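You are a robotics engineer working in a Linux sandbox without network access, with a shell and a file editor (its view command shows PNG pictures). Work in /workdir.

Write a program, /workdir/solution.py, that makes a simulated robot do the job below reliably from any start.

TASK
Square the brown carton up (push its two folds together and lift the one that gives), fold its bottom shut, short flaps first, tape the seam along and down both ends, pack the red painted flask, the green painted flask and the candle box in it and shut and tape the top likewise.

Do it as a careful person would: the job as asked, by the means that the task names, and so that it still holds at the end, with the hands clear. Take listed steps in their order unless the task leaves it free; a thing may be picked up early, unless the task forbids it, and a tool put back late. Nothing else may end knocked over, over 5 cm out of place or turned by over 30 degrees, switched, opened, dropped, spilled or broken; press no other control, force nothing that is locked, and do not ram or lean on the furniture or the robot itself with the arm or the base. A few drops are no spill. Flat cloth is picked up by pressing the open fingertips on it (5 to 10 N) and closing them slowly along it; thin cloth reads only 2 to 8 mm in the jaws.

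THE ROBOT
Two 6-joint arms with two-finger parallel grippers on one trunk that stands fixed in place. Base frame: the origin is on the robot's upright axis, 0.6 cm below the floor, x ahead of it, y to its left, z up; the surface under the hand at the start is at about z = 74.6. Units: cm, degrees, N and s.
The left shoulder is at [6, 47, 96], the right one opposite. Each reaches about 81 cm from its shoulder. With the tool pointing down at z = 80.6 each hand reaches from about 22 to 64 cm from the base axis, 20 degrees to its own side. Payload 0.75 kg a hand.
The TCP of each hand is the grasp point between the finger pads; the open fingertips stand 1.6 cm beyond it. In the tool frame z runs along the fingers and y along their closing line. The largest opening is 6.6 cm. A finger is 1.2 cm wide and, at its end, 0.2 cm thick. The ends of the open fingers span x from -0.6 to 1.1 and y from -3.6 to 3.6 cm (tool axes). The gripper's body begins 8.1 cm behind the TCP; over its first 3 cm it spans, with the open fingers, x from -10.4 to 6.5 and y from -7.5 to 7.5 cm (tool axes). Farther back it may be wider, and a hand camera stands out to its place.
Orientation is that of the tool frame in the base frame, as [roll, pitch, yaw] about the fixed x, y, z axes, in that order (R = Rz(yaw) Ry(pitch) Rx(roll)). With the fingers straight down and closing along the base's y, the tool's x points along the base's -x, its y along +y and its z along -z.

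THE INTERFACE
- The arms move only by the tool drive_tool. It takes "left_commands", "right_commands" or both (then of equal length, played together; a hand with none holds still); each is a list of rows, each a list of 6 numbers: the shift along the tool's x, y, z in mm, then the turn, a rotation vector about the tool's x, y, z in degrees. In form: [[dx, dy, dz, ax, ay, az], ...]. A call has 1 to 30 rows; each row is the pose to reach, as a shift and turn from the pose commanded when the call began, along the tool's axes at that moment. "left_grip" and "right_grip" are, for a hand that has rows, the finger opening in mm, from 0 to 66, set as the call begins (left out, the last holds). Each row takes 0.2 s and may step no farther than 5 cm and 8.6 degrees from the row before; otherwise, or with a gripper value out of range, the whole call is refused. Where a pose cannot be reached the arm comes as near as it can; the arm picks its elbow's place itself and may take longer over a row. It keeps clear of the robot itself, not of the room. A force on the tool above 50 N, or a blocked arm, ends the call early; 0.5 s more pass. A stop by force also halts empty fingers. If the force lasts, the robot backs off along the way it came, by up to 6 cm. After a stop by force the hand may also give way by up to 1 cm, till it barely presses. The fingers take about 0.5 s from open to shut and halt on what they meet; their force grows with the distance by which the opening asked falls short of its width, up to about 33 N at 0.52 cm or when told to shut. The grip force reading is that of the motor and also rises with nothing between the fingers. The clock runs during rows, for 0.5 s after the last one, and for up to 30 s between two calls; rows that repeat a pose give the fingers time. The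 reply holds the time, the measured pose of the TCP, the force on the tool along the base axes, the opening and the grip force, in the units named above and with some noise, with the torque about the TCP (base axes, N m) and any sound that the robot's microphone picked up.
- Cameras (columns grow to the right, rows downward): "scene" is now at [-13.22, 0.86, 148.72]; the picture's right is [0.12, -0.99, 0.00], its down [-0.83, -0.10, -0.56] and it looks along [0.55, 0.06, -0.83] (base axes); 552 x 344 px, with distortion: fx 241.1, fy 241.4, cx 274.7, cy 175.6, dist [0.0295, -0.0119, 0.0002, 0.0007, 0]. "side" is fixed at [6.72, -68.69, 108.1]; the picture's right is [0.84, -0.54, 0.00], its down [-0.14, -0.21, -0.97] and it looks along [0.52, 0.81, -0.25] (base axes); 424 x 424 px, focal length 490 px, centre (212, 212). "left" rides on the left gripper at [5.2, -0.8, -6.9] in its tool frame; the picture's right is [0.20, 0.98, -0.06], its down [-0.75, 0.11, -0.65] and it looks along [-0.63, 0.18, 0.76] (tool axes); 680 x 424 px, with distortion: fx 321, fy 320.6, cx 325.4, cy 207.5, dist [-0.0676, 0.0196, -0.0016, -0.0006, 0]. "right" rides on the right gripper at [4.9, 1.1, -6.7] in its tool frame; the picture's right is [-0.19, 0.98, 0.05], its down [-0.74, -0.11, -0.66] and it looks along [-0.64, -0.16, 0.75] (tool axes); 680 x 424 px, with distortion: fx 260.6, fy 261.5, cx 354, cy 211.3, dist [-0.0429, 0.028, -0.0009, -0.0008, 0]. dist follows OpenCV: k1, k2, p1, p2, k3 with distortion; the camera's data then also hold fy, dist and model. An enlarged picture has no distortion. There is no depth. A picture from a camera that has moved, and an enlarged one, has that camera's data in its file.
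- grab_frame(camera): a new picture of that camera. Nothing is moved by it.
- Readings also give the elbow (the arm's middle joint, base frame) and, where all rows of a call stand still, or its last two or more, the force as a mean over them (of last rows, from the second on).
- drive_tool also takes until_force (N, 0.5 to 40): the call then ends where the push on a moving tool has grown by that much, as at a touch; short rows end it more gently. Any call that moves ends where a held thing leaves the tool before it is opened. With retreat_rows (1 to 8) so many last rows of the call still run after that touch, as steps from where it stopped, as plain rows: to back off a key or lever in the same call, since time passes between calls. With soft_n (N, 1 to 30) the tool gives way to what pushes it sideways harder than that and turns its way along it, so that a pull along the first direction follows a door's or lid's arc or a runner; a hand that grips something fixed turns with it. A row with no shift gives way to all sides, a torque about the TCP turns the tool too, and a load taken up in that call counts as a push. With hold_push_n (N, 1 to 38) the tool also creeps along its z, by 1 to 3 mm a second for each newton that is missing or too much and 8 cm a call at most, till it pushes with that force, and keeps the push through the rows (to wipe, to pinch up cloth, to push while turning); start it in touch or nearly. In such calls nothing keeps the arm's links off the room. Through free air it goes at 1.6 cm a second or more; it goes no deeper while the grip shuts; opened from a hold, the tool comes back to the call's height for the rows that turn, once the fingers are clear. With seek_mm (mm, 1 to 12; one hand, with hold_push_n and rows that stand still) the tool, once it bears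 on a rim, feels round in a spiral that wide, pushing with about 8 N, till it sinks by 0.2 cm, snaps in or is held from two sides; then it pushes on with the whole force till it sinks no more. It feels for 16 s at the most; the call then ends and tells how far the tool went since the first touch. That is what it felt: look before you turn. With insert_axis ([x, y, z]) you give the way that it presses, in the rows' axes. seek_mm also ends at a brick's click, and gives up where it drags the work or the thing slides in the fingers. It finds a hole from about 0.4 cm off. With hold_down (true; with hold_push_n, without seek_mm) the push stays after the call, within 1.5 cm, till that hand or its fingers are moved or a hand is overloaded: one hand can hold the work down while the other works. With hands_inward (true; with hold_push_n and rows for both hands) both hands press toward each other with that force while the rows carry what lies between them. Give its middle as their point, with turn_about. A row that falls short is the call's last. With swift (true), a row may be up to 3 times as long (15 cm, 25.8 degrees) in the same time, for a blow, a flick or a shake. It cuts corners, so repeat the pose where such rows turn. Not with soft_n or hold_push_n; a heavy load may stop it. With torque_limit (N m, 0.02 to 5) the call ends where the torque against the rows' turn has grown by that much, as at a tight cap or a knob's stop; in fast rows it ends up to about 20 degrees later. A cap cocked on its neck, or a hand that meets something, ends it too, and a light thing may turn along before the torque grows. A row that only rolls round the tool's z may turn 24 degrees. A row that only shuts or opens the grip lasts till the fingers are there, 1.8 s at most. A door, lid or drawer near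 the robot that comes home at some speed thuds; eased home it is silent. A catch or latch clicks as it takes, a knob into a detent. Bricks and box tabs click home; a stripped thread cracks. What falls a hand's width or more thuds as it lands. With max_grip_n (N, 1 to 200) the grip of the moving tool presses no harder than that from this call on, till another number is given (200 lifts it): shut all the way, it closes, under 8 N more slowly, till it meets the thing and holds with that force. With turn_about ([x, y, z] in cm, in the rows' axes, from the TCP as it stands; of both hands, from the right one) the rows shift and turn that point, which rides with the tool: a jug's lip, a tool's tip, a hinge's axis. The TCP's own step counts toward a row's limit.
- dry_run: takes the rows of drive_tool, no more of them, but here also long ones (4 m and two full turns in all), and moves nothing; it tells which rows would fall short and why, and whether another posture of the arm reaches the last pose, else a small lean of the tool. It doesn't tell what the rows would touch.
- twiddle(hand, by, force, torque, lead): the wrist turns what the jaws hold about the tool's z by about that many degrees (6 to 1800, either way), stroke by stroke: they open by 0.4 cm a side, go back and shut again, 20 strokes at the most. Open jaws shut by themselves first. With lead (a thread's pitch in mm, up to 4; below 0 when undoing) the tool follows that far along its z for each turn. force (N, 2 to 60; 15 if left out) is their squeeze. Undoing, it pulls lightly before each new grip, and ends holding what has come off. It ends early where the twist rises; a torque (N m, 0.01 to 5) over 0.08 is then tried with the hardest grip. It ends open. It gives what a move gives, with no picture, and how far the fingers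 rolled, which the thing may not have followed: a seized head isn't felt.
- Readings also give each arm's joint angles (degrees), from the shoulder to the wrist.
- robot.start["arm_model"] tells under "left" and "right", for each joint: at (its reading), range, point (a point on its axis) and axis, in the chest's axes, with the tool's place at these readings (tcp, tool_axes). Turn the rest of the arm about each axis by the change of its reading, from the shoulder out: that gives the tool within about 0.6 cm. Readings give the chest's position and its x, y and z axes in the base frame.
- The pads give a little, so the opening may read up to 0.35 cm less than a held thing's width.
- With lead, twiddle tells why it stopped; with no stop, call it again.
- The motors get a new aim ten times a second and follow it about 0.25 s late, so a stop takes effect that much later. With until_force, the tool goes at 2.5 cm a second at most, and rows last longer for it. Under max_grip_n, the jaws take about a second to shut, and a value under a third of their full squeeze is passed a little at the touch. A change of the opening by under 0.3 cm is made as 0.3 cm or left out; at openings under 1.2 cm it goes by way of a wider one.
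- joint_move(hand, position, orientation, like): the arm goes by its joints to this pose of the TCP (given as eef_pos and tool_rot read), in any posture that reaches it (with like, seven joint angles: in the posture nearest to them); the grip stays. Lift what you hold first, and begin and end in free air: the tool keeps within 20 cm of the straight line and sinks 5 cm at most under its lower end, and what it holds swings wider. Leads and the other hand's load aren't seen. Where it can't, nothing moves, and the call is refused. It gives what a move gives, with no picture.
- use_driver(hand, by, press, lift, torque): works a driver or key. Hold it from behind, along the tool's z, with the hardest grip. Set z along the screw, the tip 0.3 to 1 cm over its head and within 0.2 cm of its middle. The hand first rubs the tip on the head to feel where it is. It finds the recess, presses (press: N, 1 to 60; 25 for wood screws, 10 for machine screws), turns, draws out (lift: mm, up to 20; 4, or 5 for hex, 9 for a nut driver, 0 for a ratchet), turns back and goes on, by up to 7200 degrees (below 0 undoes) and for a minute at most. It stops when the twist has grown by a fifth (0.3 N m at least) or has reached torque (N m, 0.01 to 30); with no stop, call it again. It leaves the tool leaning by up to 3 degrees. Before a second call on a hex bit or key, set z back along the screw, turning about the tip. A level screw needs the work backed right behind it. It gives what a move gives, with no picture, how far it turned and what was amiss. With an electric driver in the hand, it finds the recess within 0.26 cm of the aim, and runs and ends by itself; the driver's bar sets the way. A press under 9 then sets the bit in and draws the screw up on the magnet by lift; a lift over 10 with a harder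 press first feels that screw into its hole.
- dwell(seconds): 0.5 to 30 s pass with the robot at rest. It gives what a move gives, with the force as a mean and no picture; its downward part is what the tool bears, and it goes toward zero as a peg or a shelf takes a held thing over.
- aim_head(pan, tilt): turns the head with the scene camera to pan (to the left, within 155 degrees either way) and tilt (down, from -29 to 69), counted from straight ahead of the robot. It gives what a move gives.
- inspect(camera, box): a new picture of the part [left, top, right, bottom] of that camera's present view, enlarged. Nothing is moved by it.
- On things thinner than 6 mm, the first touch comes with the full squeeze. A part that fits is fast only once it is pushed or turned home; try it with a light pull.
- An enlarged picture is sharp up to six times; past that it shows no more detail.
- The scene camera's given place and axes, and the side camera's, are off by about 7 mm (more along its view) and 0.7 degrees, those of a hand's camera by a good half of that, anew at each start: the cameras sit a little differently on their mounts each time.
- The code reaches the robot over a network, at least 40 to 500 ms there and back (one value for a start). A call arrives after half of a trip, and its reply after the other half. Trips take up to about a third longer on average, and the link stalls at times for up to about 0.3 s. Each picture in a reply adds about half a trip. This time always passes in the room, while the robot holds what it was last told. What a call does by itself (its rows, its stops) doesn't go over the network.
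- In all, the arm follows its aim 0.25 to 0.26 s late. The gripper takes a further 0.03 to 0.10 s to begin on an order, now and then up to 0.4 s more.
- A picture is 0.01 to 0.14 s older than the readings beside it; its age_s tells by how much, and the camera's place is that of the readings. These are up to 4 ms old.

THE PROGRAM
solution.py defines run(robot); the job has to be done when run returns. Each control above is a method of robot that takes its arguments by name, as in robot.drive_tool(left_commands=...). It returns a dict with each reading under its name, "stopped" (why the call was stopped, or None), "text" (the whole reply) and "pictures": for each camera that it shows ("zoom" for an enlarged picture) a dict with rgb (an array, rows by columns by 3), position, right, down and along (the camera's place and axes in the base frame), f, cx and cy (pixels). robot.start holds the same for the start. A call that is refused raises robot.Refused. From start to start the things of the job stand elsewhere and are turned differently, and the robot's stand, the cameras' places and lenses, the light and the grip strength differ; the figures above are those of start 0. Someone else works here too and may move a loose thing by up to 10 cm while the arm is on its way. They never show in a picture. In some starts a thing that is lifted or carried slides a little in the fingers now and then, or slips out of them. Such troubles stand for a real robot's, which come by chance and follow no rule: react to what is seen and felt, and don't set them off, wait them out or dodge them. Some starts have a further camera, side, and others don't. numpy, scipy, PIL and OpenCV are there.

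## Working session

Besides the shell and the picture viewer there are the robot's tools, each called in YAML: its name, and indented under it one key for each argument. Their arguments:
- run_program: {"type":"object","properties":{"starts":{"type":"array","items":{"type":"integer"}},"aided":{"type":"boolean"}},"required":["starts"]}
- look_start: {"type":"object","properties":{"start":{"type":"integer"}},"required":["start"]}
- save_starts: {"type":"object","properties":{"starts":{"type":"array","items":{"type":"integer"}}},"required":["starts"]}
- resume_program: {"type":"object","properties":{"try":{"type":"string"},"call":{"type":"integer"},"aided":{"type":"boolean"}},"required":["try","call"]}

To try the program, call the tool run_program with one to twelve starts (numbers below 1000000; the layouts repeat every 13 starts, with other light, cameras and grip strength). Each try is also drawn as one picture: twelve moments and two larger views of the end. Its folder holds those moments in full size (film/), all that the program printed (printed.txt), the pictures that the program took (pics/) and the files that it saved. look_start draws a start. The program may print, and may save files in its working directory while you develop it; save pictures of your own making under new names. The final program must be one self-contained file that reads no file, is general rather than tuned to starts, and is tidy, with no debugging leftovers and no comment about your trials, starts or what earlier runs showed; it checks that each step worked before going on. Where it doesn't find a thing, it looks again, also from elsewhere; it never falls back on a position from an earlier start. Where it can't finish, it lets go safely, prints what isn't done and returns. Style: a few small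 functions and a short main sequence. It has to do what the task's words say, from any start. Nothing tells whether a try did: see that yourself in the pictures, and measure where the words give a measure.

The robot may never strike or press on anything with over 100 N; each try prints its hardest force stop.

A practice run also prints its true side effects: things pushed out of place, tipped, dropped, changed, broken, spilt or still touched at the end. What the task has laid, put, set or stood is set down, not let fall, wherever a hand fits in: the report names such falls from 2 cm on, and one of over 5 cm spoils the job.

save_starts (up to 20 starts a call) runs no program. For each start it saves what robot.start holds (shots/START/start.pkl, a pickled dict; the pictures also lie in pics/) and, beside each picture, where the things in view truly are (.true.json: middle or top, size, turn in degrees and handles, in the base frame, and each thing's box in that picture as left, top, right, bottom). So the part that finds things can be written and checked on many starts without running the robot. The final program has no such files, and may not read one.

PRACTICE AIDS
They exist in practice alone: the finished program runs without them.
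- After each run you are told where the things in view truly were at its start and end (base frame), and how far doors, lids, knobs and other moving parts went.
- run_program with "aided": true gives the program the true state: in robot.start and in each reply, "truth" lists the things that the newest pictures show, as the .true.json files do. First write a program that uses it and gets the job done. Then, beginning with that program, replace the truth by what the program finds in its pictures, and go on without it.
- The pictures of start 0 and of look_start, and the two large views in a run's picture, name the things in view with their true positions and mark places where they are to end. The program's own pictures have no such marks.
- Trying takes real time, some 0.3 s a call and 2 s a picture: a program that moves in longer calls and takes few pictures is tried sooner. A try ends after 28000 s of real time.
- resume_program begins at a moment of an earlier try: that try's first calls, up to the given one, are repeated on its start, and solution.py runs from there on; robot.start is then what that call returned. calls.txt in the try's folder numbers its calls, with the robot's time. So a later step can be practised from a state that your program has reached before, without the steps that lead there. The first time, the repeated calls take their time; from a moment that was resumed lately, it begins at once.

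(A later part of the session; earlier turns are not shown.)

```bash
cd /workdir && cat src/c_steps.py
```

```text
# ---------------------------------------------------------------- folding, carrying and packing

HOLD_DOWN = 18


def flap_axes(side, a):
    """Directions along a flap that is folded in by a, and out of its outer face."""
    return Z * cosd(a) - side * sind(a), side * cosd(a) + Z * sind(a)


def on_flap(side, a, r, off=BOARD / 2):
    """Point of the box frame r from a flap's crease and off its middle plane."""
    along, out = flap_axes(side, a)
    return np.r_[side[:2] * HALF, -.35 * abs(side[0])] + r * along + off * out


def fold_short_flaps(arms, box):
    """Both hands push the short flaps in; the right one's open fingers end up holding both."""
    def left(a, off=.6, up=0, r=6.2, aside=2):
        return tips(box, on_flap(X, a, r, off) + [0, aside, up], 180, 52)

    def right(a, off=BOARD / 2, up=0):
        p = on_flap(-X, a, 6.6, off) + [3.3, 2, up]
        return tips(box, p, -90, np.interp(p[2], [0, 7], [0, 14]))

    def forces(side, angles):
        return [-box[:3, :3] @ flap_axes(side, a)[1] * min(4, a / 5) for a in angles]

    arms.fly([left(0, 2.5, 7), left(95)], [right(0, 2.5, 4), right(90)], left_grip=0, right_grip=66)
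    arms.move(left(0, 2.5), right(0, 2.5), step=1.)
    A = [0, 12, 25, 38, 50]
    arms.move([left(a) for a in A], [right(a) for a in A], step=.5, push={"left": forces(X, A), "right": forces(-X, A)})
    dbg('short 50')
    A = [65, 80, 100]
    arms.move(left=[left(a) for a in A], step=.7, push={"left": forces(X, A)})
    arms.move(left=[left(70), left(40), left(40, r=5, aside=-1)], step=1.2)
    A = [60, 80, 95]
    arms.move(left=[left(a, r=5, aside=-1) for a in A], step=.7, push={"left": forces(X, A)})
    dbg('reseat')
    A = [65, 80, 90]
    arms.move(right=[right(a) for a in A], step=.7, push={"right": forces(-X, A)})
    dbg('short 90')
    arms.move(shift(left(95, up=3, r=5, aside=-1), 9 * box[:3, 0]), right(90), push={"right": -6 * Z}, step=1.2)


def brace(box, s, tilt, a=90, off=BOARD / 2):
    """Pose of the open left hand with one fingertip on the left flap and, once that is flat, one on its wall."""
    p = on_flap(-Y, a, 6.6 * cosd(tilt) - BOARD, off) + [s, -3.3 * cosd(tilt), -3.3 * sind(tilt)]
    return tips(box, p, 90, tilt, 90)


def straddle(box, s, up=0., a=90):
    """Pose of the open left hand with one fingertip on the left flap and, once that is flat, one on the right."""
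    return tips(box, on_flap(-Y, a, HALF[1] - 3.3 + (90 - a) / 30) + [s, 3.3, up], 180, 12)


def pinch(box, a=0, s=3., slant=30):
    """Pose of the left hand holding the left flap, leaning toward the near end."""
    along, out = flap_axes(-Y, a)
    z = -X * sind(slant) - along * cosd(slant)
    return box @ pose(on_flap(-Y, a, 5.8, 0) + s * X, np.c_[np.cross(out, z), out, z])


def take_flap(arms, hand, way, approach=None):
    """Pinch a flap at the first of some poses."""
    approach = approach or [way[0] @ pose(-8 * Z)]
    arms.fly(**{hand: approach + way, hand + "_grip": 45})
    arms.move(**{hand: approach + way[:1]}, step=1.)
    arms.grip(hand, 0)
    if not .12 < arms.opening(hand) < .8:
        raise Failed("the fingers missed the flap")


def leave_flap(arms, hand):
    arms.grip(hand, 30)
    arms.move(**{hand: arms.goal(hand) @ pose(-8 * Z)})


def drag_box(arms, box, goal):
    """Pull the open box over the table by its left flap."""
    take_flap(arms, "left", [pinch(box), pinch(goal)])
    arms.move(left=[pinch(blend(box, goal, k)) for k in (.25, .5, .75, 1)], step=.6, turn=2.)
    leave_flap(arms, "left")
    arms.park("left")


def crease_left_flap(arms, box):
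    """Bend the left flap in by hand, since a fingertip that only pushes it slips off while it is stiff."""
    left = partial(pinch, box, s=6.5, slant=60)
    take_flap(arms, "left", [left(0), left(62)])
    A = [15, 30, 45, 62]
    push = [-4 * box[:3, :3] @ sum(flap_axes(-Y, a)) for a in A]
    arms.move(left=[left(a) for a in A], push={"left": push}, step=.7)
    dbg('long 1')
    arms.move(left=left(36), step=.7)
    leave_flap(arms, "left")
    arms.rise("left", 4, 1.5)
    dbg('left flap')


def fold_long_flaps(arms, box, splay):
    """The left hand presses its flap down, the right hand the other; then the left one holds both."""
    def left(*angle):
        return brace(box, 7, 42, *angle)

    def right(a, away=0):
        return tips(box, on_flap(Y, a, 6.4 - abs(a) / 45, .6) + [2, away, 0], -80, 55)

    R = box[:3, :3]
    arms.fly(left=[shift(left(15, 2), R @ [9, 0, 2]), left(90)], left_grip=0)
    arms.move(left=[shift(left(15, 2), 7 * R[:, 0]), left(15, 2)], step=1.5, left_grip=66)
    A = [30, 45, 60, 75, 90]
    arms.move(left=[left(a) for a in A], push={"left": [(30 - a) / 8 * R @ flap_axes(-Y, a)[1] for a in A]}, step=.7)
    arms.move(left=left(90), push={"left": -12 * Z}, step=.7)
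    dbg('long 1 flat')
    arms.expect("the first long flap is not down", *SIDE)
    if arms.arm["right"].force.any():
        arms.move(right=tips(box, [-3, 2, 10], -90, 20))
    outside = right(-splay, max(splay / 17, 0))
    arms.fly(right=[shift(outside, (4 + splay / 10) * Z), outside, right(90)], right_grip=0, point=TIP * Z)
    arms.move(right=[outside, right(-splay)])
    A = np.linspace(-splay, 90, 15)
    push = np.array([-np.clip((a + splay / 2) / 7, 0, 6) * R @ flap_axes(Y, a)[1] for a in A])
    arms.move(left(90), [right(a) for a in A], step=.6, push={"left": -push * [1, 1, 0] - 12 * Z, "right": push})
    arms.move(right=right(90), push={"right": -10 * Z})
    dbg('both flat')
    arms.expect("the second long flap is not down", *SIDE)
    arms.move(left=[left(a) for a in (90, 70, 50, 30)] + [shift(left(30), 4 * Z)], step=1.)
    arms.fly(left=[straddle(box, 7, 3, 25), straddle(box, 7)], step=1.5, point=TIP * Z)
    A = [25, 45, 60, 75, 90]
    arms.move(left=[straddle(box, 7, 0, a) for a in A], push={"left": [(25 - a) / 10 * Z for a in A]}, step=.7)
    arms.move(left=straddle(box, 7), push={"left": -HOLD_DOWN * Z})
    dbg('straddle')
    arms.expect("the long flaps are not held", *SIDE)
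    arms.move(right=shift(right(90), R @ [-4, 9, 7]), step=1.2)
    arms.park("right")


def hold_down(arms, T):
    arms.fly(left=[shift(T, 5 * Z), T], left_grip=66)
    arms.move(left=[T, T], push={"left": [NONE, -HOLD_DOWN * Z]}, step=.8)


def lift_left(arms, box):
    arms.move(left=[shift(arms.goal("left"), box[:3, :3] @ d) for d in (NONE, 2 * Z, [2, -2, 6])], step=1.2)
    arms.park("left")


def spin(arms, box, goal):
    """Slide and turn the folded box on the table, held between a fingertip of each hand."""
    out = max((X, Y, -X, -Y), key=lambda v: [-.4, 1, 0] @ blend(box, goal, .5)[:3, :3] @ v)

    def hands(frame, gap=0., z=-3):
        left, right = place(frame, np.outer([1, -1], out * np.r_[HALF + .7 + gap, 0])) + z * Z
        return tips(pose(left), NONE, -70, np.interp(left[0], [38, 53], [27, 50])), tips(pose(right), NONE, 90, 35)

    way = [blend(box, goal, k) for k in np.linspace(0, 1, 10)]
    squeeze = np.array([7 * frame[:3, :3] @ out for frame in way])
    arms.fly(*zip(hands(box, 2, 5), hands(goal)), left_grip=0, right_grip=0)
    arms.move(*zip(hands(box, 1.5), hands(box)), step=1.)
    arms.move(*zip(*map(hands, way)), push={"left": -squeeze, "right": squeeze}, step=.6)
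    dbg('spun')
    arms.move(*zip(hands(goal), hands(goal, 2), hands(goal, 2, 8)), step=.8)
    arms.park(*SIDE)


def roll_over(arms, start, end):
    """Take the box between the hands and turn it upside down about the left fingertip."""
    def hands(frame, a, gap=0, up=0):
        frame, wall = shift(frame, up * Z), HALF[1] + BOARD + gap
        return tips(frame, -wall * Y, 98, 75), tips(frame @ pose(R=rot(Y, -a)), [0, wall, 1.5], -90, 75 + a / 6, 208)

    def carry(way, step, grip=.88):
        squeeze = grip * np.array([place(right, TIP * Z) - place(left, TIP * Z) for left, right in way])
        arms.move(*zip(*way), step=step, turn=4., push={"left": squeeze, "right": -squeeze})

    way = [hands(start, 0), *(hands(blend(start, end, a / 180), a, up=7) for a in range(0, 181, 10)), hands(end, 180)]
    arms.fly(*zip(hands(start, 0, 5, 17), *way), left_grip=0, right_grip=66)
    arms.move(*zip(hands(start, 0, 3, 6), hands(start, 0, 1.5)))
    arms.move(*way[0], step=.7)
    carry(way[:1], .5)
    carry(way[1:2], .8)
    dbg('lift')
    carry(way[2:-1], 1.)
    carry(way[-1:], .6)
    dbg('down')
    carry(way[-1:], .4, 0)
    arms.move(*hands(end, 180, 1.5), step=.7)
    arms.move(*zip(hands(end, 180, 3, 6), hands(end, 180, 6, 17)))
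    arms.park(*SIDE)


def stand_up(arms, tube, spot):
    """Pinch the upper bottom flap of the lying tube and stand the tube at the spot, bottom up."""
    grip = pose([3, -8.3, HALF[1]], rot(Z, 20) @ np.c_[X, -Z, Y])
    crease = pose([0, -WALL / 2, HALF[1]])
    bent = tube @ crease @ pose(R=rot(X, -18)) @ inv(crease)  # a level hand would meet the robot's body
    end = spot @ pose((ON_FLAPS - WALL / 2) * Z, rot(X, -90))
    yaw = wrap(heading(spot[:3, 0]) - heading(tube[:3, 0]))
    a, b = tube[:3, 3] + 8 * Z, end[:3, 3] + 3 * Z
    way = [bent] + [pose(a + k * (b - a), rot(Z, k * yaw) @ tube[:3, :3] @ rot(X, -90 * min(1, 1.5 * k)))
                    for k in np.linspace(0, 1, 13)] + [end]
    approach = [shift(tube @ grip @ pose(-back * Z, rot(X, -dip)), up * Z)
                for back, dip, up in ((8, 28, 10), (8, 28, 0), (3, 26, 0))]
    roll = max(pose(), pose(R=rot(Z, 180)), key=lambda roll: best_leeway("right", [T @ grip @ roll for T in way]))
    way = [T @ grip @ roll for T in way]
    take_flap(arms, "right", way, [T @ roll for T in approach])
    arms.move(right=way[1], step=1.)
    arms.move(right=way[2:-1])
    arms.move(right=shift(way[-1], .1 * Z), step=.6)
    dbg('stood')
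    arms.grip("right", 25)
    arms.move(right=shift(way[-1], 8 * Z))
    arms.park("right")


def splay_flap(arms, box):
    """Bend the right flap outward, to make room for the hand that packs."""
    def right(a, off=-.6, up=0):
        return tips(box, on_flap(Y, a, 5.8, off) + [3, 0, up], -90, 0, 90)

    hold = pinch(box)
    take_flap(arms, "left", [hold])
    arms.fly(right=[right(0, -3, 5), right(-95)], right_grip=0)
    arms.move(right=right(0, -3), step=1.)
    A = np.linspace(0, -100, 10)
    push = np.array([min(5, -a / 5) * box[:3, :3] @ flap_axes(Y, a)[1] for a in A])
    arms.move(hold, [right(a) for a in A], step=.6, push={"left": -push * [1, 1, 0] - 5 * Z, "right": push})
    dbg('splayed')
    arms.move(hold, [right(-70), right(-40), right(-40, up=6)], step=.8)
    leave_flap(arms, "left")
    arms.park(*SIDE)


def hold_item(item, down=0., roll=0):
    """TCP pose for an item; the hand may be rolled about a fingertip, which lifts the other one."""
    side = pose(3.3 * np.sign(roll) * Y + (1.6 - down) * Z)
    return item @ side @ pose(R=rot(X, -roll)) @ inv(side) @ tips(np.eye(4), [1.4, 0, 1.6 - down], 0, 10)


def handiest(box, ways):
    """The way for the left hand that keeps best off its joint limits and off the box."""
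    def room(T):
        return (abs(place(inv(box) @ T, HAND))[:, :2] - HALF).max(1).min()

    return max(ways, key=lambda way: min(leeway("left", way, False), best_leeway("left", way), 20 + 2 * room(way[-1])))


def gap_beside(item, y, others):
    """How far the parts of other things keep from the stretch of an item's side where a finger goes."""
    hulls = [cv2.convexHull(np.float32(part[:, :2])) for part in others]
    side = place(item, block(np.linspace(-2.5, 2.5, 11), [y], [0]))
    return min([9] + [-cv2.pointPolygonTest(hull, tuple(p[:2]), True) for hull in hulls for p in side])


def draw_aside(arms, box, flask, by):
    """Take a flask by its neck, where there is always room for the fingers, and draw it sideways."""
    stations = (0, 8), (0, -.6), (0, .6), (by, .6), (by, -.5), (by, 8)
    way = handiest(box, [[tips(flask, [5, y, z], a, 10) for y, z in stations] for a in (0, 180)])
    arms.hover("left", way[0], left_grip=42)
    arms.move(left=way[1], step=.8)
    arms.grip("left", 0)
    arms.move(left=way[2:-1], step=.4)
    log('# neck', arms.opening("left"), by);tray()
    arms.grip("left", 42)
    arms.move(left=way[-1])
    arms.park("left")


def way_to_item(box, item, width, gap, side):
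    """One finger goes into the gap on a wide item's tighter side and nudges it, so that the other just clears it."""
    slack = 3.3 - width / 2
    first, last, roll = (np.clip(gap / 2 - .2, .3, .7) - slack, -.7 - slack, 18) if slack < .8 else (0, -.7, 0)
    stations = [(first, down, roll) for down in (-6, -1.5, .7)]
    stations += [((2 * first + last) / 3, 1.2, roll), (last, 1.2, roll), (last, 1.4, 0), (last, 2.2, 0)]
    return handiest(box, [[hold_item(item @ pose(side * y * Y, rot(Z, a)), down, side * cosd(a) * roll)
                           for y, down, roll in stations] for a in (0, 180)])


def pick_item(arms, way, width):
    """A shallow grip brings both fingers inside the tray's rim; a second one reaches under the item's middle."""
    arms.hover("left", way[0], left_grip=66)
    arms.move(left=way[1])
    steps(arms, way[2:-1])
    if arms.miss("left")[2] > .6:
        raise Failed("a finger has landed on something")
    arms.grip("left", 0)
    log('# first grip', arms.opening("left"))
    alone = arms.opening("left") if arms.opening("left") > width - .8 else width - .4
    for k in 0, .5, 1:  # higher up, as long as the rim gets into the grip too
        hold = blend(way[-1], way[-2], k)
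        arms.grip("left", 10 * arms.opening("left") + 3 if k else 10 * alone + 7)
        arms.move(left=hold, step=.3)
        arms.grip("left", 0)
        log('# grip', arms.opening("left"))
        if arms.opening("left") < alone + .35:
            break
    if abs(arms.opening("left") + .15 - width) > .8:
        raise Failed("the fingers missed it")
    arms.arm["left"].carry(hold, 2)
    arms.move(left=shift(hold, 5.2 * Z), step=.8)
    dbg(f'lifted {arms.opening("left")} {inhand()}');tray()


def put_item(arms, box, s, z, roll):
    """Lower the held item crosswise into the box, rolled so that the hand keeps off the end flaps."""
    def at(s, z, roll, aside=0.):
        height = z + 1.6 * cosd(roll) + 2.3 * sind(roll) - ON_BOTTOM + 2 * BOARD
        return hold_item(box @ pose([s, aside, height], rot(Y, roll) @ rot(Z, 90)), 2.2)

    way = [at(-3.5, 20.5, 46, 1.2), at(-3, 9.5, 30, 1.2), at(-3, 8, 28), at(s, 4.3, roll), at(s, z, roll)]
    arms.fly(left=[shift(at(-3.5, 20.5, 0), [-2, 28, 0])] + way, step=2.)
    arms.move(left=[shift(at(-3.5, 20.5, 22), [0, 14, 0]), way[0]])
    dbg(f'above {inhand()}')
    arms.move(left=way[1:3], step=1., turn=3.)
    dbg('half in')
    arms.move(left=way[3:], step=.7, turn=3.)
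    dbg('down')
    arms.arm["left"].carry()
    arms.grip("left", 10 * arms.opening("left") + 9)
    arms.move(left=way[-1] @ pose(-3.2 * Z), step=.7)
    arms.move(left=way[2::-1])
    dbg('out')
    arms.park("left")


def is_inside(arms, eyes, box, colour):
    """Whether a thing of this colour is seen in the open box."""
    arms.fly(right=tips(box, [-3, 10, 11], -90, 0), right_grip=66)
    view = eyes.hand("right")
    seen('inside', view, partial(box_shape, 90), box, SPLAYED, 0)
    items_in(box)
    arms.park("right")
    floor = place(box, block(range(-9, 10), range(-7, 7), [4 - ON_BOTTOM]))
    log('# area', *[np.sum(sample(c(view), view.project(floor)) > .5) for c in (red, green, pale)])
    return np.sum(sample(colour(view), view.project(floor)) > .5) > 8
```

resume_program:
  try: "134_start147"
  call: 40

```text
start 147: the program ran to its end; ended at 87 s after 1 calls; force stops 0; side effects: none; picture: runs/135_start147/film.png
truly, at the start (base frame, cm): brown carton middle [39.0, -6.2, 73.9], turned -105.0 degrees; red painted flask middle [34.0, 25.3, 75.7], turned 82.0 degrees; brown carton inside top [35.1, -5.2, 81.6], turned -105.0 degrees; green painted flask middle [41.3, 22.8, 75.7], turned -95.0 degrees; candle box middle [48.1, 21.1, 75.9], turned 86.0 degrees; brown carton left bottom flap middle [31.9, -1.7, 74.6], turned to 0.0 degrees (shut 90.0, open 0.0); brown carton front bottom flap middle [30.9, -4.1, 73.9], turned to 0.0 degrees (shut 90.0, open 0.0); brown carton back bottom flap middle [27.0, -18.6, 74.8], turned to 0.0 degrees (shut 90.0, open 0.0); order tray middle [41.4, 21.7, 74.6], turned -103.0 degrees; brown carton left wall middle [39.6, -3.8, 74.6], turned to 2.0 degrees (shut 90.0, open 0.0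); brown carton back wall middle [35.2, -20.7, 74.8], turned to 178.0 degrees (shut 90.0, open 0.0); brown carton left top flap middle [47.3, -5.8, 74.6], turned to 0.0 degrees (shut 90.0, open 0.0); brown carton front top flap middle [47.1, -8.3, 73.9], turned to 0.0 degrees (shut 90.0, open 0.0); brown carton back top flap middle [43.3, -22.8, 74.8], turned to 0.0 degrees (shut 90.0, open 0.0)
truly, at the end (base frame, cm): brown carton middle [39.0, -6.2, 73.9], turned -105.0 degrees; red painted flask middle [34.0, 25.3, 75.7], turned 82.0 degrees; brown carton inside top [35.1, -5.2, 81.6], turned -105.0 degrees; green painted flask middle [41.3, 22.8, 75.7], turned -95.0 degrees; candle box middle [48.1, 21.1, 75.9], turned 86.0 degrees; brown carton back bottom flap middle [27.0, -18.6, 74.8], turned to 0.0 degrees (shut 90.0, open 0.0); brown carton right bottom flap middle [26.8, -21.1, 74.2], turned to -0.0 degrees (shut 90.0, open 0.0); brown carton back wall middle [35.2, -20.7, 74.8], turned to 178.0 degrees (shut 90.0, open 0.0); brown carton front bottom flap middle [30.9, -4.1, 73.9], turned to 0.0 degrees (shut 90.0, open 0.0); brown carton left bottom flap middle [31.9, -1.7, 74.6], turned to 0.0 degrees (shut 90.0, open 0.0); brown carton left wall middle [39.6, -3.8, 74.6], turned to 2.0 degrees (shut 90.0, open 0.0); brown carton back top flap middle [43.3, -22.8, 74.8], turned to 0.0 degrees (shut 90.0, open 0.0); brown carton front top flap middle [47.1, -8.3, 73.9], turned to 0.0 degrees (shut 90.0, open 0.0); brown carton left top flap middle [47.3, -5.8, 74.6], turned to 0.0 degrees (shut 90.0, open 0.0); order tray middle [41.4, 21.7, 74.6], turned -103.0 degrees; red tape gun middle [41.9, -43.5, 76.6], turned -44.0 degrees
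truly, parts that move: brown carton left bottom flap turns from 90 (shut) to 0 (open) degrees: 0 at the start, 0 to 0 on the way, 0 at the end; brown carton front bottom flap turns from 90 (shut) to 0 (open) degrees: 0 at the start, 0 to 0 on the way, 0 at the end; brown carton back bottom flap turns from 90 (shut) to 0 (open) degrees: 0 at the start, 0 to 0 on the way, 0 at the end; brown carton left wall turns from 90 (shut) to 0 (open) degrees: 2 at the start, 2 to 2 on the way, 2 at the end; brown carton back wall turns from 90 (shut) to 0 (open) degrees: 178 at the start, 178 to 178 on the way, 178 at the end; brown carton left top flap turns from 90 (shut) to 0 (open) degrees: 0 at the start, 0 to 0 on the way, 0 at the end; brown carton front top flap turns from 90 (shut) to 0 (open) degrees: 0 at the start, 0 to 0 on the way, 0 at the end; brown carton back top flap turns from 90 (shut) to 0 (open) degrees: 0 at the start, 0 to 0 on the way, 0 at the end
['left_eef_pos: [31.84, 40.2, 108.15]', 'left_joint angles: [14.9, -17.3, 0.0, 104.0, -0.2, 93.2, 14.8]', 'right_eef_pos: [18.79, -16.89, 87.52]', 'right_joint angles: [89.5, 1.2, 0.0, 153.3, -110.9, 42.3, -97.3]', "left joints allow a turn about the tool's z of: [190.0, -160.0]"]
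```

```bash
cd /workdir && sed -n 34,50p runs/134_start147/calls.txt | cut -c1-260; cat runs/134_start147/printed.txt; cat runs/135_start147/printed.txt | cut -c1-300; echo; sed -n 196,212p runs/134_start137/calls.txt | cut -c1-200; cat runs/134_start137/printed.txt
```

```text
34 73.7 s drive_tool
35 73.7 s grab_frame
36 78.0 s drive_tool
37 78.0 s grab_frame
38 82.2 s drive_tool
39 83.0 s joint_move
40 84.4 s drive_tool
41 85.1 s joint_move
42 86.5 s drive_tool
43 91.3 s drive_tool
44 95.6 s drive_tool
45 97.2 s drive_tool
46 103.9 s drive_tool
47 107.8 s drive_tool
48 108.6 s drive_tool
49 108.7 s inspect
50 109.1 s inspect
Trying again at 108 s: the place is out of reach.
Trying again at 209 s: the place is out of reach.
Trying again at 311 s: the place is out of reach.
Could not find the carton: the place is out of reach. Not done: find the carton, square it up, shut and tape the bottom, turn it over, pack the red flask, pack the green flask, pack the candle box, shut and tape the top.
['left_eef_pos: [31.84, 40.2, 108.15]', 'left_joint angles: [14.9, -17.3, 0.0, 104.0, -0.2, 93.2, 14.8]', 'right_eef_pos: [18.79, -16.89, 87.52]', 'right_joint angles: [89.5, 1.2, 0.0, 153.3, -110.9, 42.3, -97.3]', "left joints allow a turn about the tool's z of: [190.0, -160.0]"]

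196 482.8 s drive_tool
197 483.6 s joint_move
198 488.0 s drive_tool
199 489.1 s drive_tool
200 489.9 s joint_move
201 491.3 s drive_tool
202 492.1 s joint_move
203 493.9 s drive_tool
204 497.8 s drive_tool
205 499.6 s drive_tool
206 505.6 s drive_tool
207 506.4 s joint_move
208 507.8 s drive_tool
209 508.5 s joint_move
210 512.3 s drive_tool
211 516.7 s drive_tool
212 518.2 s drive_tool
Trying again at 540 s: the place is out of reach.
The box is packed, and taped shut at the bottom and the top.
```

```bash
cd /workdir && cat src/c_tape.py src/c_square.py
```

```text
# ---------------------------------------------------------------- taping

GUN_GRIP = pose([-3.9, -1.87, -.5], rot(Y, -30) @ DOWN)  # leaning, so that the handle bears against the hand
ROLLER = np.array([14.2, -5.1, .1])


class TapeGun:
    """The tape gun in the right hand."""

    def __init__(self, arms, eyes):
        self.arms, self.eyes, self.arm = arms, eyes, arms.arm["right"]
        self.home, self.taken = pose(), False  # where the gun belongs, and whether it has yet to go back
        self.grip = GUN_GRIP  # the TCP's pose in the gun's frame
        self.width = np.inf  # of the handle

    def held_at(self, grip):
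        self.grip = grip
        self.arm.carry(self.home @ grip, 5, place(inv(grip), NONE), place(inv(grip), ROLLER))

    def take(self, gun, box):
        """Pick the gun up and bring it over the far end of the box."""
        arms, G = self.arms, gun @ GUN_GRIP
        arms.hover("right", G, 8, right_grip=56)
        self.eyes.confirm("tape gun", gun_shape, gun, 19)
        if not self.taken and not is_near(self.home, gun, 3, 20):
            self.home = gun
        self.taken = True
        arms.rise("right", -7.7, .8)
        arms.grip("right", 0)
        if not 1.7 < arms.opening("right") < 2.7:
            raise Failed("the fingers missed the tape gun's handle")
        self.width = arms.opening("right")
        self.held_at(GUN_GRIP)
        arms.rise("right", 4)
        arms.hover("right", shift(G, 30 * Z), step=2.)
        arms.fly(right=self.at(box, -HALF[0] - 3.9, 4, 0), step=2., flip=False)
        self.sight()

    def put_back(self):
        self.arms.put_back("right")
        self.arms.park("right")
        self.taken = False

    def sight(self):
        """See how the gun sits in the fingers."""
        if self.arms.opening("right") < 1:
            raise Failed("the tape gun has slipped out of the fingers")
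        self.width = min(self.width, self.arms.opening("right"))
        grip = inv(self.eyes.held(gun_shape(), self.arms.at("right"), inv(self.grip)))
        log('# grip change', fm((inv(GUN_GRIP) @ grip)[:3, 3]), fm(rotvec((inv(GUN_GRIP) @ grip)[:3, :3])))
        if not is_near(GUN_GRIP, grip, 6, 20):
            raise Failed("the tape gun has turned in the fingers")
        self.held_at(grip)

    def is_pried(self):
        """Whether the handle twists the jaws apart, so that pushing harder would be of no use."""
        return self.arms.opening("right") > self.width + .065

    def at(self, box, s, z, lean):
        """TCP pose with the roller's axis at s along the seam and z over the creases, the gun leaning forward."""
        R = rot(Y, lean) @ np.c_[-Z, -X, Y]
        return box @ pose([s, 0, z] - R @ ROLLER, R) @ self.grip

    def press(self, box, normal, spot, push):
        """Take the roller to a spot and follow the face till it bears; gives the box frame as felt, or None."""
        arms, felt = self.arms, box
        for _ in range(5):
            arms.move(arms.goal("left") if "left" in push else None, self.at(felt, *spot), push=push, step=.4)
            log(f'  p {SPY.n} z{spot[1]:.0f} felt {(felt-JOB.box)[:3,3]@normal:.1f} miss {fm(box[:3,:3].T@arms.miss("right"))} F {real_force():.1f} {slip()} G{arms.now["right_grip_force"]} {SPY.snd}') if abs(normal[2])<.5 else 0
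            if self.is_pried():
                return felt
            miss = arms.miss("right") @ normal
            felt = shift(felt, miss * normal)
            if norm(felt - box) > 4 or norm(arms.miss("right")) > 3.5:
                return None
            if abs(miss) < .35:
                return felt
        return None

    def roll(self, box, normal, first, last, pieces=1):
        """Roll along a face, listening for the tape to run."""
        arms, on_top, R = self.arms, normal[2] > 0, box[:3, :3]
        marks, normal, felt = np.linspace(first, last, pieces + 1), R @ normal, box

        def lift(*spots):
            way = [self.at(box, *spots[0])] + [self.at(shift(box, 1.5 * normal), *p) for p in spots]
            if felt is None:
                way[0] = shift(arms.goal("right"), arms.miss("right"))
                way[0] = shift(way[0], (way[1] - way[0])[:3, 3] @ normal * normal)
            arms.move(None if on_top else arms.goal("left"), way, push={"left": -HOLD_DOWN * Z}, step=.7)

        for a, b in zip(marks, marks[1:]):
            for aside, harder in (0, 1), (0, 1.2), (1.3, 1.1), (-1.3, 1.1):
                heard, force = len(arms.heard), harder * (R @ [1.2, 0, -7.5] if on_top else -5.1 * normal)
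                push = {"right": force} if on_top else {"right": force, "left": -.6 * force - HOLD_DOWN * Z}
                if not self.arm.force.any():
                    felt = shift(box, aside * R[:, 1])
                    arms.move(right=self.at(felt, *a), step=.6)
                    felt = self.press(felt, normal, a, push)
                if felt is not None:
                    felt = self.press(felt, normal, b, push)
                dbg(f'roll {fm(b,0)} {aside} felt {felt is not None and fm(R.T@(felt-JOB.box)[:3,3])} miss {fm(R.T@arms.miss("right"))} F {real_force():.1f}', False)
                if felt is not None and ("rip" in arms.heard[heard:] or (self.is_pried() and not on_top)):
                    break
                lift(b, a)
                self.sight()
            else:
                if on_top:
                    raise Failed("the tape did not stick")
        lift(last)

    def tape(self, box):
        """One strip up the far end, along the seam and down the near end; tells whether it is unbroken."""
        def hover(*points):
            arms.move(right=[self.at(box, *p) for p in points], step=.8)

        arms = self.arms
        end, top, back, along, ahead = HALF[0] + BOARD / 2 + 1.2, BOARD / 2 + 1.2, -8, -15, 60
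        hover((-end - 2, -4, back))
        self.roll(box, -X, (-end, -4, back), (-end, -.5, back))
        heard = len(arms.heard)
        hover((-end - .5, top + 1.5, back), (-8.4, top + 1.5, along))
        self.sight()
        self.roll(box, Z, (-8.4, top, along), (.3, top, along), 3)
        lift_left(arms, box)
        self.roll(box, Z, (.3, top, along), (8.8, top, along), 3)
        arms.fly(right=self.at(box, end + 1.2, top + 1, ahead), step=1., point=self.arm.point, flip=True)
        hover((end + 1.2, -1.6, ahead))
        dbg('corner')
        hold_down(arms, tips(box, [3, -3.5, BOARD / 2], 165, 14))
        corner = len(arms.heard)
        self.roll(box, X, (end, -1.6, ahead), (end, -5.1, ahead))
        hover((end + 2, -4, ahead))
        lift_left(arms, box)
        hover((end + 6, top + 6, 45))
        dbg('cut')
        return "snap" not in arms.heard[heard:corner + 1]


def tape_shows(view, box, spots=block(range(-9, 10, 2), [0], [BOARD / 2]), contrast=.22):
    """Whether each spot of the seam is more orange than the card beside it."""
    orange = np.log((view.rgb[..., 0] + .02) / (view.rgb[..., 2] + .02))
    on, beside = (np.median([sample(orange, view.project(place(box, spots + y * Y))) for y in ys], axis=0)
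                  for ys in ((-1, 0, 1), (-5, -4, 4, 5)))
    seen('tape ' + fm(on - beside, 2).replace('0.', '.'), view, partial(box_shape, 90), box, SHUT, 0)
    return on - beside > contrast


def count_gaps(arms, eyes, box):
    """At how many spots no tape is seen: along the seam, down the near end and down the far end."""
    end, above = block([HALF[0] + BOARD / 2], [0], [-1, -2.7, -4.4]), eyes.scene(box[:3, 3], 15)
    arms.fly(right=tips(box, [-21, 17, 6], -52, 20), right_grip=66)
    behind = eyes.hand("right")
    arms.park("right")
    shows = tape_shows(above, box), tape_shows(above, box, end, .06), tape_shows(behind, box, end * [-1, 1, 1], .06)
    return [np.sum(~spots) for spots in shows]

# ---------------------------------------------------------------- squaring up

FLAT = .62  # the middle of the flat carton over the table


def lying(shear):
    """Middle of the carton in the frame that it had when flat, once it is opened by shear."""
    return pose([7.5 * (cosd(shear) - 1), 0, 7.5 * (sind(shear) - sind(2))])


def lying_shape(shear, up=0.):
    return [(brown, place(lying(shear), carton(shear)) + up * Z)]


def roomy_place(eyes, flat):
    """A pose near by for the flat carton, square to the robot and with room for the fingers at both folds."""
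    view = eyes.scene(flat[:3, 3], 30)
    busy = np.float32(np.nan_to_num(brown(view)) + green(view) > .5)
    cv2.fillConvexPoly(busy, cv2.convexHull(np.int32(view.project(place(flat, 1.03 * np.vstack(carton(2)))))), 0)
    needs = np.vstack([block(np.linspace(-a, a, 50), np.linspace(-b, b, 12), [0]) for a, b in ((18, 12.5), (23.5, 5))])
    wish = np.array([np.clip(flat[0, 3] - 2, 40, 42), -12, flat[2, 3]])

    def at(change):
        return pose(wish + change * [1, 1, 0], rot(Z, change[2] - 90))

    def cost(change):
        return np.nansum(sample(busy, view.project(place(at(change), needs)))) + norm(change / [2, 3, 8])**2

    return at(min(block(range(-1, 7), range(-8, 9), range(-15, 16, 5)), key=cost))


def slide_flat(arms, flat, goal):
    """Drag the flat carton over the table under the fingertips of both hands."""
    def hands(frame, up=0.):
        return tips(frame, [-13, -5, .25 + up], 40, 13), tips(frame, [12, -5, .4 + up], 120, 13)

    press = {"left": -5 * Z, "right": -4 * Z}
    arms.fly(*zip(hands(flat, 8), hands(goal)), left_grip=50, right_grip=50)
    arms.move(*hands(flat, 1))
    arms.move(*hands(flat), push=press, step=.5)
    arms.move(*zip(*(hands(blend(flat, goal, k)) for k in (.25, .5, .75, 1))), push=press, step=.7)
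    dbg('slid')
    arms.move(*zip(hands(goal), hands(goal, 2)), step=.7)
    arms.move(*hands(goal, 10))
    arms.park(*SIDE)


def at_folds(flat, first, hook, a, gap=(0, 0), up=(0, 0)):
    """Both hands' poses with the carton opened from first to a; a right fingertip reaches by hook below its fold."""
    advance = (flat[1, 3] + 19) * ramp(a, max(first, 68), 92)  # away from the tray, as the left hand leans lower
    frame = flat @ pose([advance - 18.2, 0, -FLAT])
    tilt, lean = np.interp(a, [45, 90], [25, 45]), 12 + 3.5 * hook
    r = 2.4 if first > 5 else 0  # up the wall, since fingertips in the crease get wedged as it nears square
    stop = [r * cosd(a) - BOARD * sind(a) - .6 * cosd(tilt) - gap[0], 0, .1 + r * sind(a) + up[0]]
    fold = np.array([20 + 15 * cosd(a) + gap[1], 0, BOARD + 15 * sind(a) + up[1]])
    fold -= [hook * min(cosd(a) / sind(a) - .2, .25), 0, hook] + 3.3 * rot(Y, lean)[:, 0]
    return tips(frame, stop, 0, tilt), tips(frame, fold, 180, lean, 90)


def squeeze(arms, hands, angles, force, down=0., step=.4):
    """Push the folds together through some angles; gives how far apart they then are."""
    u = np.cross(hands(90)[0][:3, 1], Z)
    arms.move(*zip(*map(hands, angles)), push={"left": force * u, "right": -force * u - np.outer(down, Z)}, step=step)
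    dbg(f'sq {angles[-1]:.0f} {force:.0f}')
    return norm(place(arms.at("left"), [-.6, 0, TIP]) - place(arms.at("right"), [0, -3.3, TIP]))


def reach_folds(arms, hands, a):
    """The left fingertips are set down as a stop, and the right hand pushes the carton up to them."""
    arms.fly(*zip(hands(a, (.5, 1.7), (10 + a / 8, 10)), hands(90)), left_grip=50, right_grip=66)
    arms.move(*hands(a, (0, 1.7), (2, 3)))
    arms.move(*zip(hands(a, (0, 1.7)), hands(a)), step=.5)


def crack_open(arms, flat, hook):
    """Push the folds of the flat carton together and lift the right one until the creases have given."""
    hands = partial(at_folds, flat, 2, hook)
    reach_folds(arms, hands, 2)
    squeeze(arms, hands, [2], 7)
    flat_length = squeeze(arms, hands, [11], 7)
    squeeze(arms, hands, [11], 17)
    rest = 28 if squeeze(arms, hands, [28], 8) < flat_length - .55 else 2
    if rest > 2:
        squeeze(arms, hands, [40, 55, 70], 6, step=.7)
        squeeze(arms, hands, [55, 40], 1, step=.8)
    squeeze(arms, hands, [rest], 0)
    arms.move(*zip(hands(rest, (1, 1.5), (.7, 0)), hands(rest, (1.5, 1.5), (12, 12))), step=1.)
    arms.park(*SIDE)


def push_square(arms, flat, shear):
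    """Push the opened carton on past square, by as much as the card springs back."""
    hands = partial(at_folds, flat, shear, 1.7)
    slant = Z + flat[:3, 0] / 5

    def right(angles, down, step):
        arms.move(right=[hands(a)[1] for a in angles], push={"right": -np.outer(down, slant)}, step=step)

    reach_folds(arms, hands, shear)
    squeeze(arms, hands, np.linspace(shear, 99, 8), 6, [0, 0, 0, 0, 1, 2, 3, 4], .7)
    for force in 8, 10, 12:
        if (arms.miss("right") - arms.miss("left")) @ flat[:3, 0] > .5:
            squeeze(arms, hands, [99], force, force / 2)
    squeeze(arms, hands, [99], 4, 13, .7)
    arms.move(*hands(101, (4, 0), (1, 0)), push={"right": -13 * slant}, step=.7)
    dbg('left off')
    arms.move(left=hands(100, (9, 0), (16, 0))[0])
    arms.park("left")
    right([107, 115, 125, 135], [13, 12, 9, 8], .6)
    dbg('135')
    arms.robot.dwell(seconds=5)
    right([125, 115, 105, 95, 90], [2, 1, 0, 0, 0], .7)
    arms.move(right=[hands(90, (0, 1), (0, z))[1] for z in (1, 6)], step=1.)
    arms.park("right")
```

resume_program:
  try: "134_start147"
  call: 38

```text
start 147: the program ran to its end; ended at 85 s after 1 calls; force stops 0; side effects: none; picture: runs/136_start147/film.png
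truly, at the start (base frame, cm): brown carton middle [39.0, -6.2, 73.9], turned -105.0 degrees; red painted flask middle [34.0, 25.3, 75.7], turned 82.0 degrees; brown carton inside top [35.1, -5.2, 81.6], turned -105.0 degrees; green painted flask middle [41.3, 22.8, 75.7], turned -95.0 degrees; candle box middle [48.1, 21.1, 75.9], turned 86.0 degrees; brown carton left bottom flap middle [31.9, -1.7, 74.6], turned to 0.0 degrees (shut 90.0, open 0.0); brown carton front bottom flap middle [30.9, -4.1, 73.9], turned to 0.0 degrees (shut 90.0, open 0.0); brown carton back bottom flap middle [27.0, -18.6, 74.8], turned to 0.0 degrees (shut 90.0, open 0.0); order tray middle [41.4, 21.7, 74.6], turned -103.0 degrees; brown carton left wall middle [39.6, -3.8, 74.6], turned to 2.0 degrees (shut 90.0, open 0.0); brown carton back wall middle [35.2, -20.7, 74.8], turned to 178.0 degrees (shut 90.0, open 0.0); brown carton left top flap middle [47.3, -5.8, 74.6], turned to 0.0 degrees (shut 90.0, open 0.0); brown carton front top flap middle [47.1, -8.3, 73.9], turned to 0.0 degrees (shut 90.0, open 0.0); brown carton back top flap middle [43.3, -22.8, 74.8], turned to 0.0 degrees (shut 90.0, open 0.0)
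truly, at the end (base frame, cm): brown carton middle [39.0, -6.2, 73.9], turned -105.0 degrees; red painted flask middle [34.0, 25.3, 75.7], turned 82.0 degrees; brown carton inside top [35.1, -5.2, 81.6], turned -105.0 degrees; green painted flask middle [41.3, 22.8, 75.7], turned -95.0 degrees; candle box middle [48.1, 21.1, 75.9], turned 86.0 degrees; brown carton back bottom flap middle [27.0, -18.6, 74.8], turned to 0.0 degrees (shut 90.0, open 0.0); brown carton right bottom flap middle [26.8, -21.1, 74.2], turned to -0.0 degrees (shut 90.0, open 0.0); brown carton back wall middle [35.2, -20.7, 74.8], turned to 178.0 degrees (shut 90.0, open 0.0); brown carton front bottom flap middle [30.9, -4.1, 73.9], turned to 0.0 degrees (shut 90.0, open 0.0); brown carton left bottom flap middle [31.9, -1.7, 74.6], turned to 0.0 degrees (shut 90.0, open 0.0); brown carton left wall middle [39.6, -3.8, 74.6], turned to 2.0 degrees (shut 90.0, open 0.0); brown carton back top flap middle [43.3, -22.8, 74.8], turned to 0.0 degrees (shut 90.0, open 0.0); brown carton front top flap middle [47.1, -8.3, 73.9], turned to 0.0 degrees (shut 90.0, open 0.0); brown carton left top flap middle [47.3, -5.8, 74.6], turned to 0.0 degrees (shut 90.0, open 0.0); order tray middle [41.4, 21.7, 74.6], turned -103.0 degrees; red tape gun middle [41.9, -43.5, 76.6], turned -44.0 degrees
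truly, parts that move: brown carton left bottom flap turns from 90 (shut) to 0 (open) degrees: 0 at the start, 0 to 0 on the way, 0 at the end; brown carton front bottom flap turns from 90 (shut) to 0 (open) degrees: 0 at the start, 0 to 0 on the way, 0 at the end; brown carton back bottom flap turns from 90 (shut) to 0 (open) degrees: 0 at the start, 0 to 0 on the way, 0 at the end; brown carton left wall turns from 90 (shut) to 0 (open) degrees: 2 at the start, 2 to 2 on the way, 2 at the end; brown carton back wall turns from 90 (shut) to 0 (open) degrees: 178 at the start, 178 to 178 on the way, 178 at the end; brown carton left top flap turns from 90 (shut) to 0 (open) degrees: 0 at the start, 0 to 0 on the way, 0 at the end; brown carton front top flap turns from 90 (shut) to 0 (open) degrees: 0 at the start, 0 to 0 on the way, 0 at the end; brown carton back top flap turns from 90 (shut) to 0 (open) degrees: 0 at the start, 0 to 0 on the way, 0 at the end
['left_eef_pos: [31.84, 40.19, 108.15]', 'left_joint angles: [15.0, -17.3, 0.0, 104.0, -0.2, 93.2, 14.8]', 'right_eef_pos: [18.82, -16.89, 87.53]', 'right_joint angles: [89.5, 1.2, 0.0, 153.2, -110.8, 42.3, -97.3]', "right hand out of reach, approached as far as the arm can: row 18 (row 18: the arm would meet the robot's body; short by 0.3 cm and 1.0 degrees)", "right joints allow a turn about the tool's z of: [170.0, -10.0]"]
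```

resume_program:
  try: "134_start137"
  call: 199

```text
start 137: the program ran to its end; ended at 492 s after 1 calls; force stops 0; side effects: tape gun is still touched; picture: runs/137_start137/film.png
truly, at the start (base frame, cm): brown carton middle [39.1, -0.7, 73.3], turned -103.0 degrees; red painted flask middle [29.8, 24.0, 75.2], turned 99.0 degrees; brown carton inside top [35.2, 0.2, 81.0], turned -103.0 degrees; green painted flask middle [37.6, 24.7, 75.2], turned -76.0 degrees; candle box middle [44.9, 27.3, 75.1], turned 88.0 degrees; brown carton back wall middle [35.8, -15.3, 74.2], turned to 178.0 degrees (shut 90.0, open 0.0); brown carton back bottom flap middle [27.7, -13.5, 74.2], turned to 0.0 degrees (shut 90.0, open 0.0); brown carton front bottom flap middle [30.9, 1.1, 73.3], turned to 0.0 degrees (shut 90.0, open 0.0); brown carton left wall middle [39.6, 1.8, 74.0], turned to 2.0 degrees (shut 90.0, open 0.0); brown carton left bottom flap middle [31.8, 3.5, 74.0], turned to 0.0 degrees (shut 90.0, open 0.0); brown carton right wall middle [35.3, -17.8, 73.6], turned to 2.0 degrees (shut 90.0, open 0.0); brown carton right bottom flap middle [27.5, -16.0, 73.6], turned to -0.0 degrees (shut 90.0, open 0.0); brown carton back top flap middle [44.0, -17.1, 74.2], turned to 0.0 degrees (shut 90.0, open 0.0); brown carton front top flap middle [47.3, -2.5, 73.3], turned to 0.0 degrees (shut 90.0, open 0.0); brown carton left top flap middle [47.4, 0.0, 74.0], turned to 0.0 degrees (shut 90.0, open 0.0); brown carton right top flap middle [43.1, -19.5, 73.6], turned to -0.0 degrees (shut 90.0, open 0.0)
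truly, at the end (base frame, cm): brown carton middle [45.0, 1.5, 85.3], turned 146.0 degrees; red painted flask middle [29.8, 24.0, 75.2], turned 99.0 degrees; brown carton inside top [40.7, -4.8, 89.2], turned 146.0 degrees; green painted flask middle [37.6, 24.7, 75.2], turned -76.0 degrees; candle box middle [44.9, 27.3, 75.1], turned 88.0 degrees; red tape gun middle [33.8, -14.1, 109.6], turned 5.0 degrees; brown carton back bottom flap middle [38.2, -7.9, 89.8], turned to 90.3 degrees (shut 90.0, open 0.0); brown carton right bottom flap middle [35.3, -1.2, 89.5], turned to 90.0 degrees (shut 90.0, open 0.0); brown carton back wall middle [36.1, -11.0, 85.3], turned to 91.4 degrees (shut 90.0, open 0.0); brown carton left bottom flap middle [45.9, -8.3, 89.5], turned to 90.0 degrees (shut 90.0, open 0.0); brown carton right wall middle [32.2, 1.0, 85.3], turned to 88.6 degrees (shut 90.0, open 0.0); brown carton left wall middle [49.0, -10.5, 85.3], turned to 88.6 degrees (shut 90.0, open 0.0); brown carton back top flap middle [36.1, -10.9, 76.9], turned to 1.0 degrees (shut 90.0, open 0.0); brown carton right top flap middle [32.2, 1.0, 77.3], turned to -0.0 degrees (shut 90.0, open 0.0); brown carton left top flap middle [49.0, -10.5, 77.3], turned to 0.0 degrees (shut 90.0, open 0.0); brown carton front top flap middle [45.0, 1.5, 76.9], turned to 0.1 degrees (shut 90.0, open 0.0)
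truly, parts that move: brown carton back wall turns from 90 (shut) to 0 (open) degrees: 178 at the start, 45 to 178 on the way, 91.4 at the end; brown carton back bottom flap turns from 90 (shut) to 0 (open) degrees: 0 at the start, -11.4 to 90.3 on the way, 90.3 at the end; brown carton front bottom flap turns from 90 (shut) to 0 (open) degrees: 0 at the start, -1 to 90.6 on the way, 90.3 at the end; brown carton left wall turns from 90 (shut) to 0 (open) degrees: 2 at the start, 2 to 135 on the way, 88.6 at the end; brown carton left bottom flap turns from 90 (shut) to 0 (open) degrees: 0 at the start, 0 to 97 on the way, 90 at the end; brown carton right wall turns from 90 (shut) to 0 (open) degrees: 2 at the start, 2 to 135 on the way, 88.6 at the end; brown carton right bottom flap turns from 90 (shut) to 0 (open) degrees: -0 at the start, -0.1 to 106.6 on the way, 90 at the end; brown carton back top flap turns from 90 (shut) to 0 (open) degrees: 0 at the start, 0 to 3.4 on the way, 1 at the end
['left_eef_pos: [32.01, 39.67, 122.01]', 'left_joint angles: [17.1, -9.1, 0.0, 68.2, -2.1, 120.5, 17.0]', 'right_eef_pos: [29.86, -14.63, 106.72]', 'right_joint angles: [53.5, -22.3, 0.0, 135.0, 57.1, 0.2, 2.4]', "right hand out of reach, approached as far as the arm can: row 3 (row 3: the arm can't take that pose from this posture; short by 1.1 cm and 0.0 degrees)", "right joints allow a turn about the tool's z of: [290.0, -360.0]"]
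```

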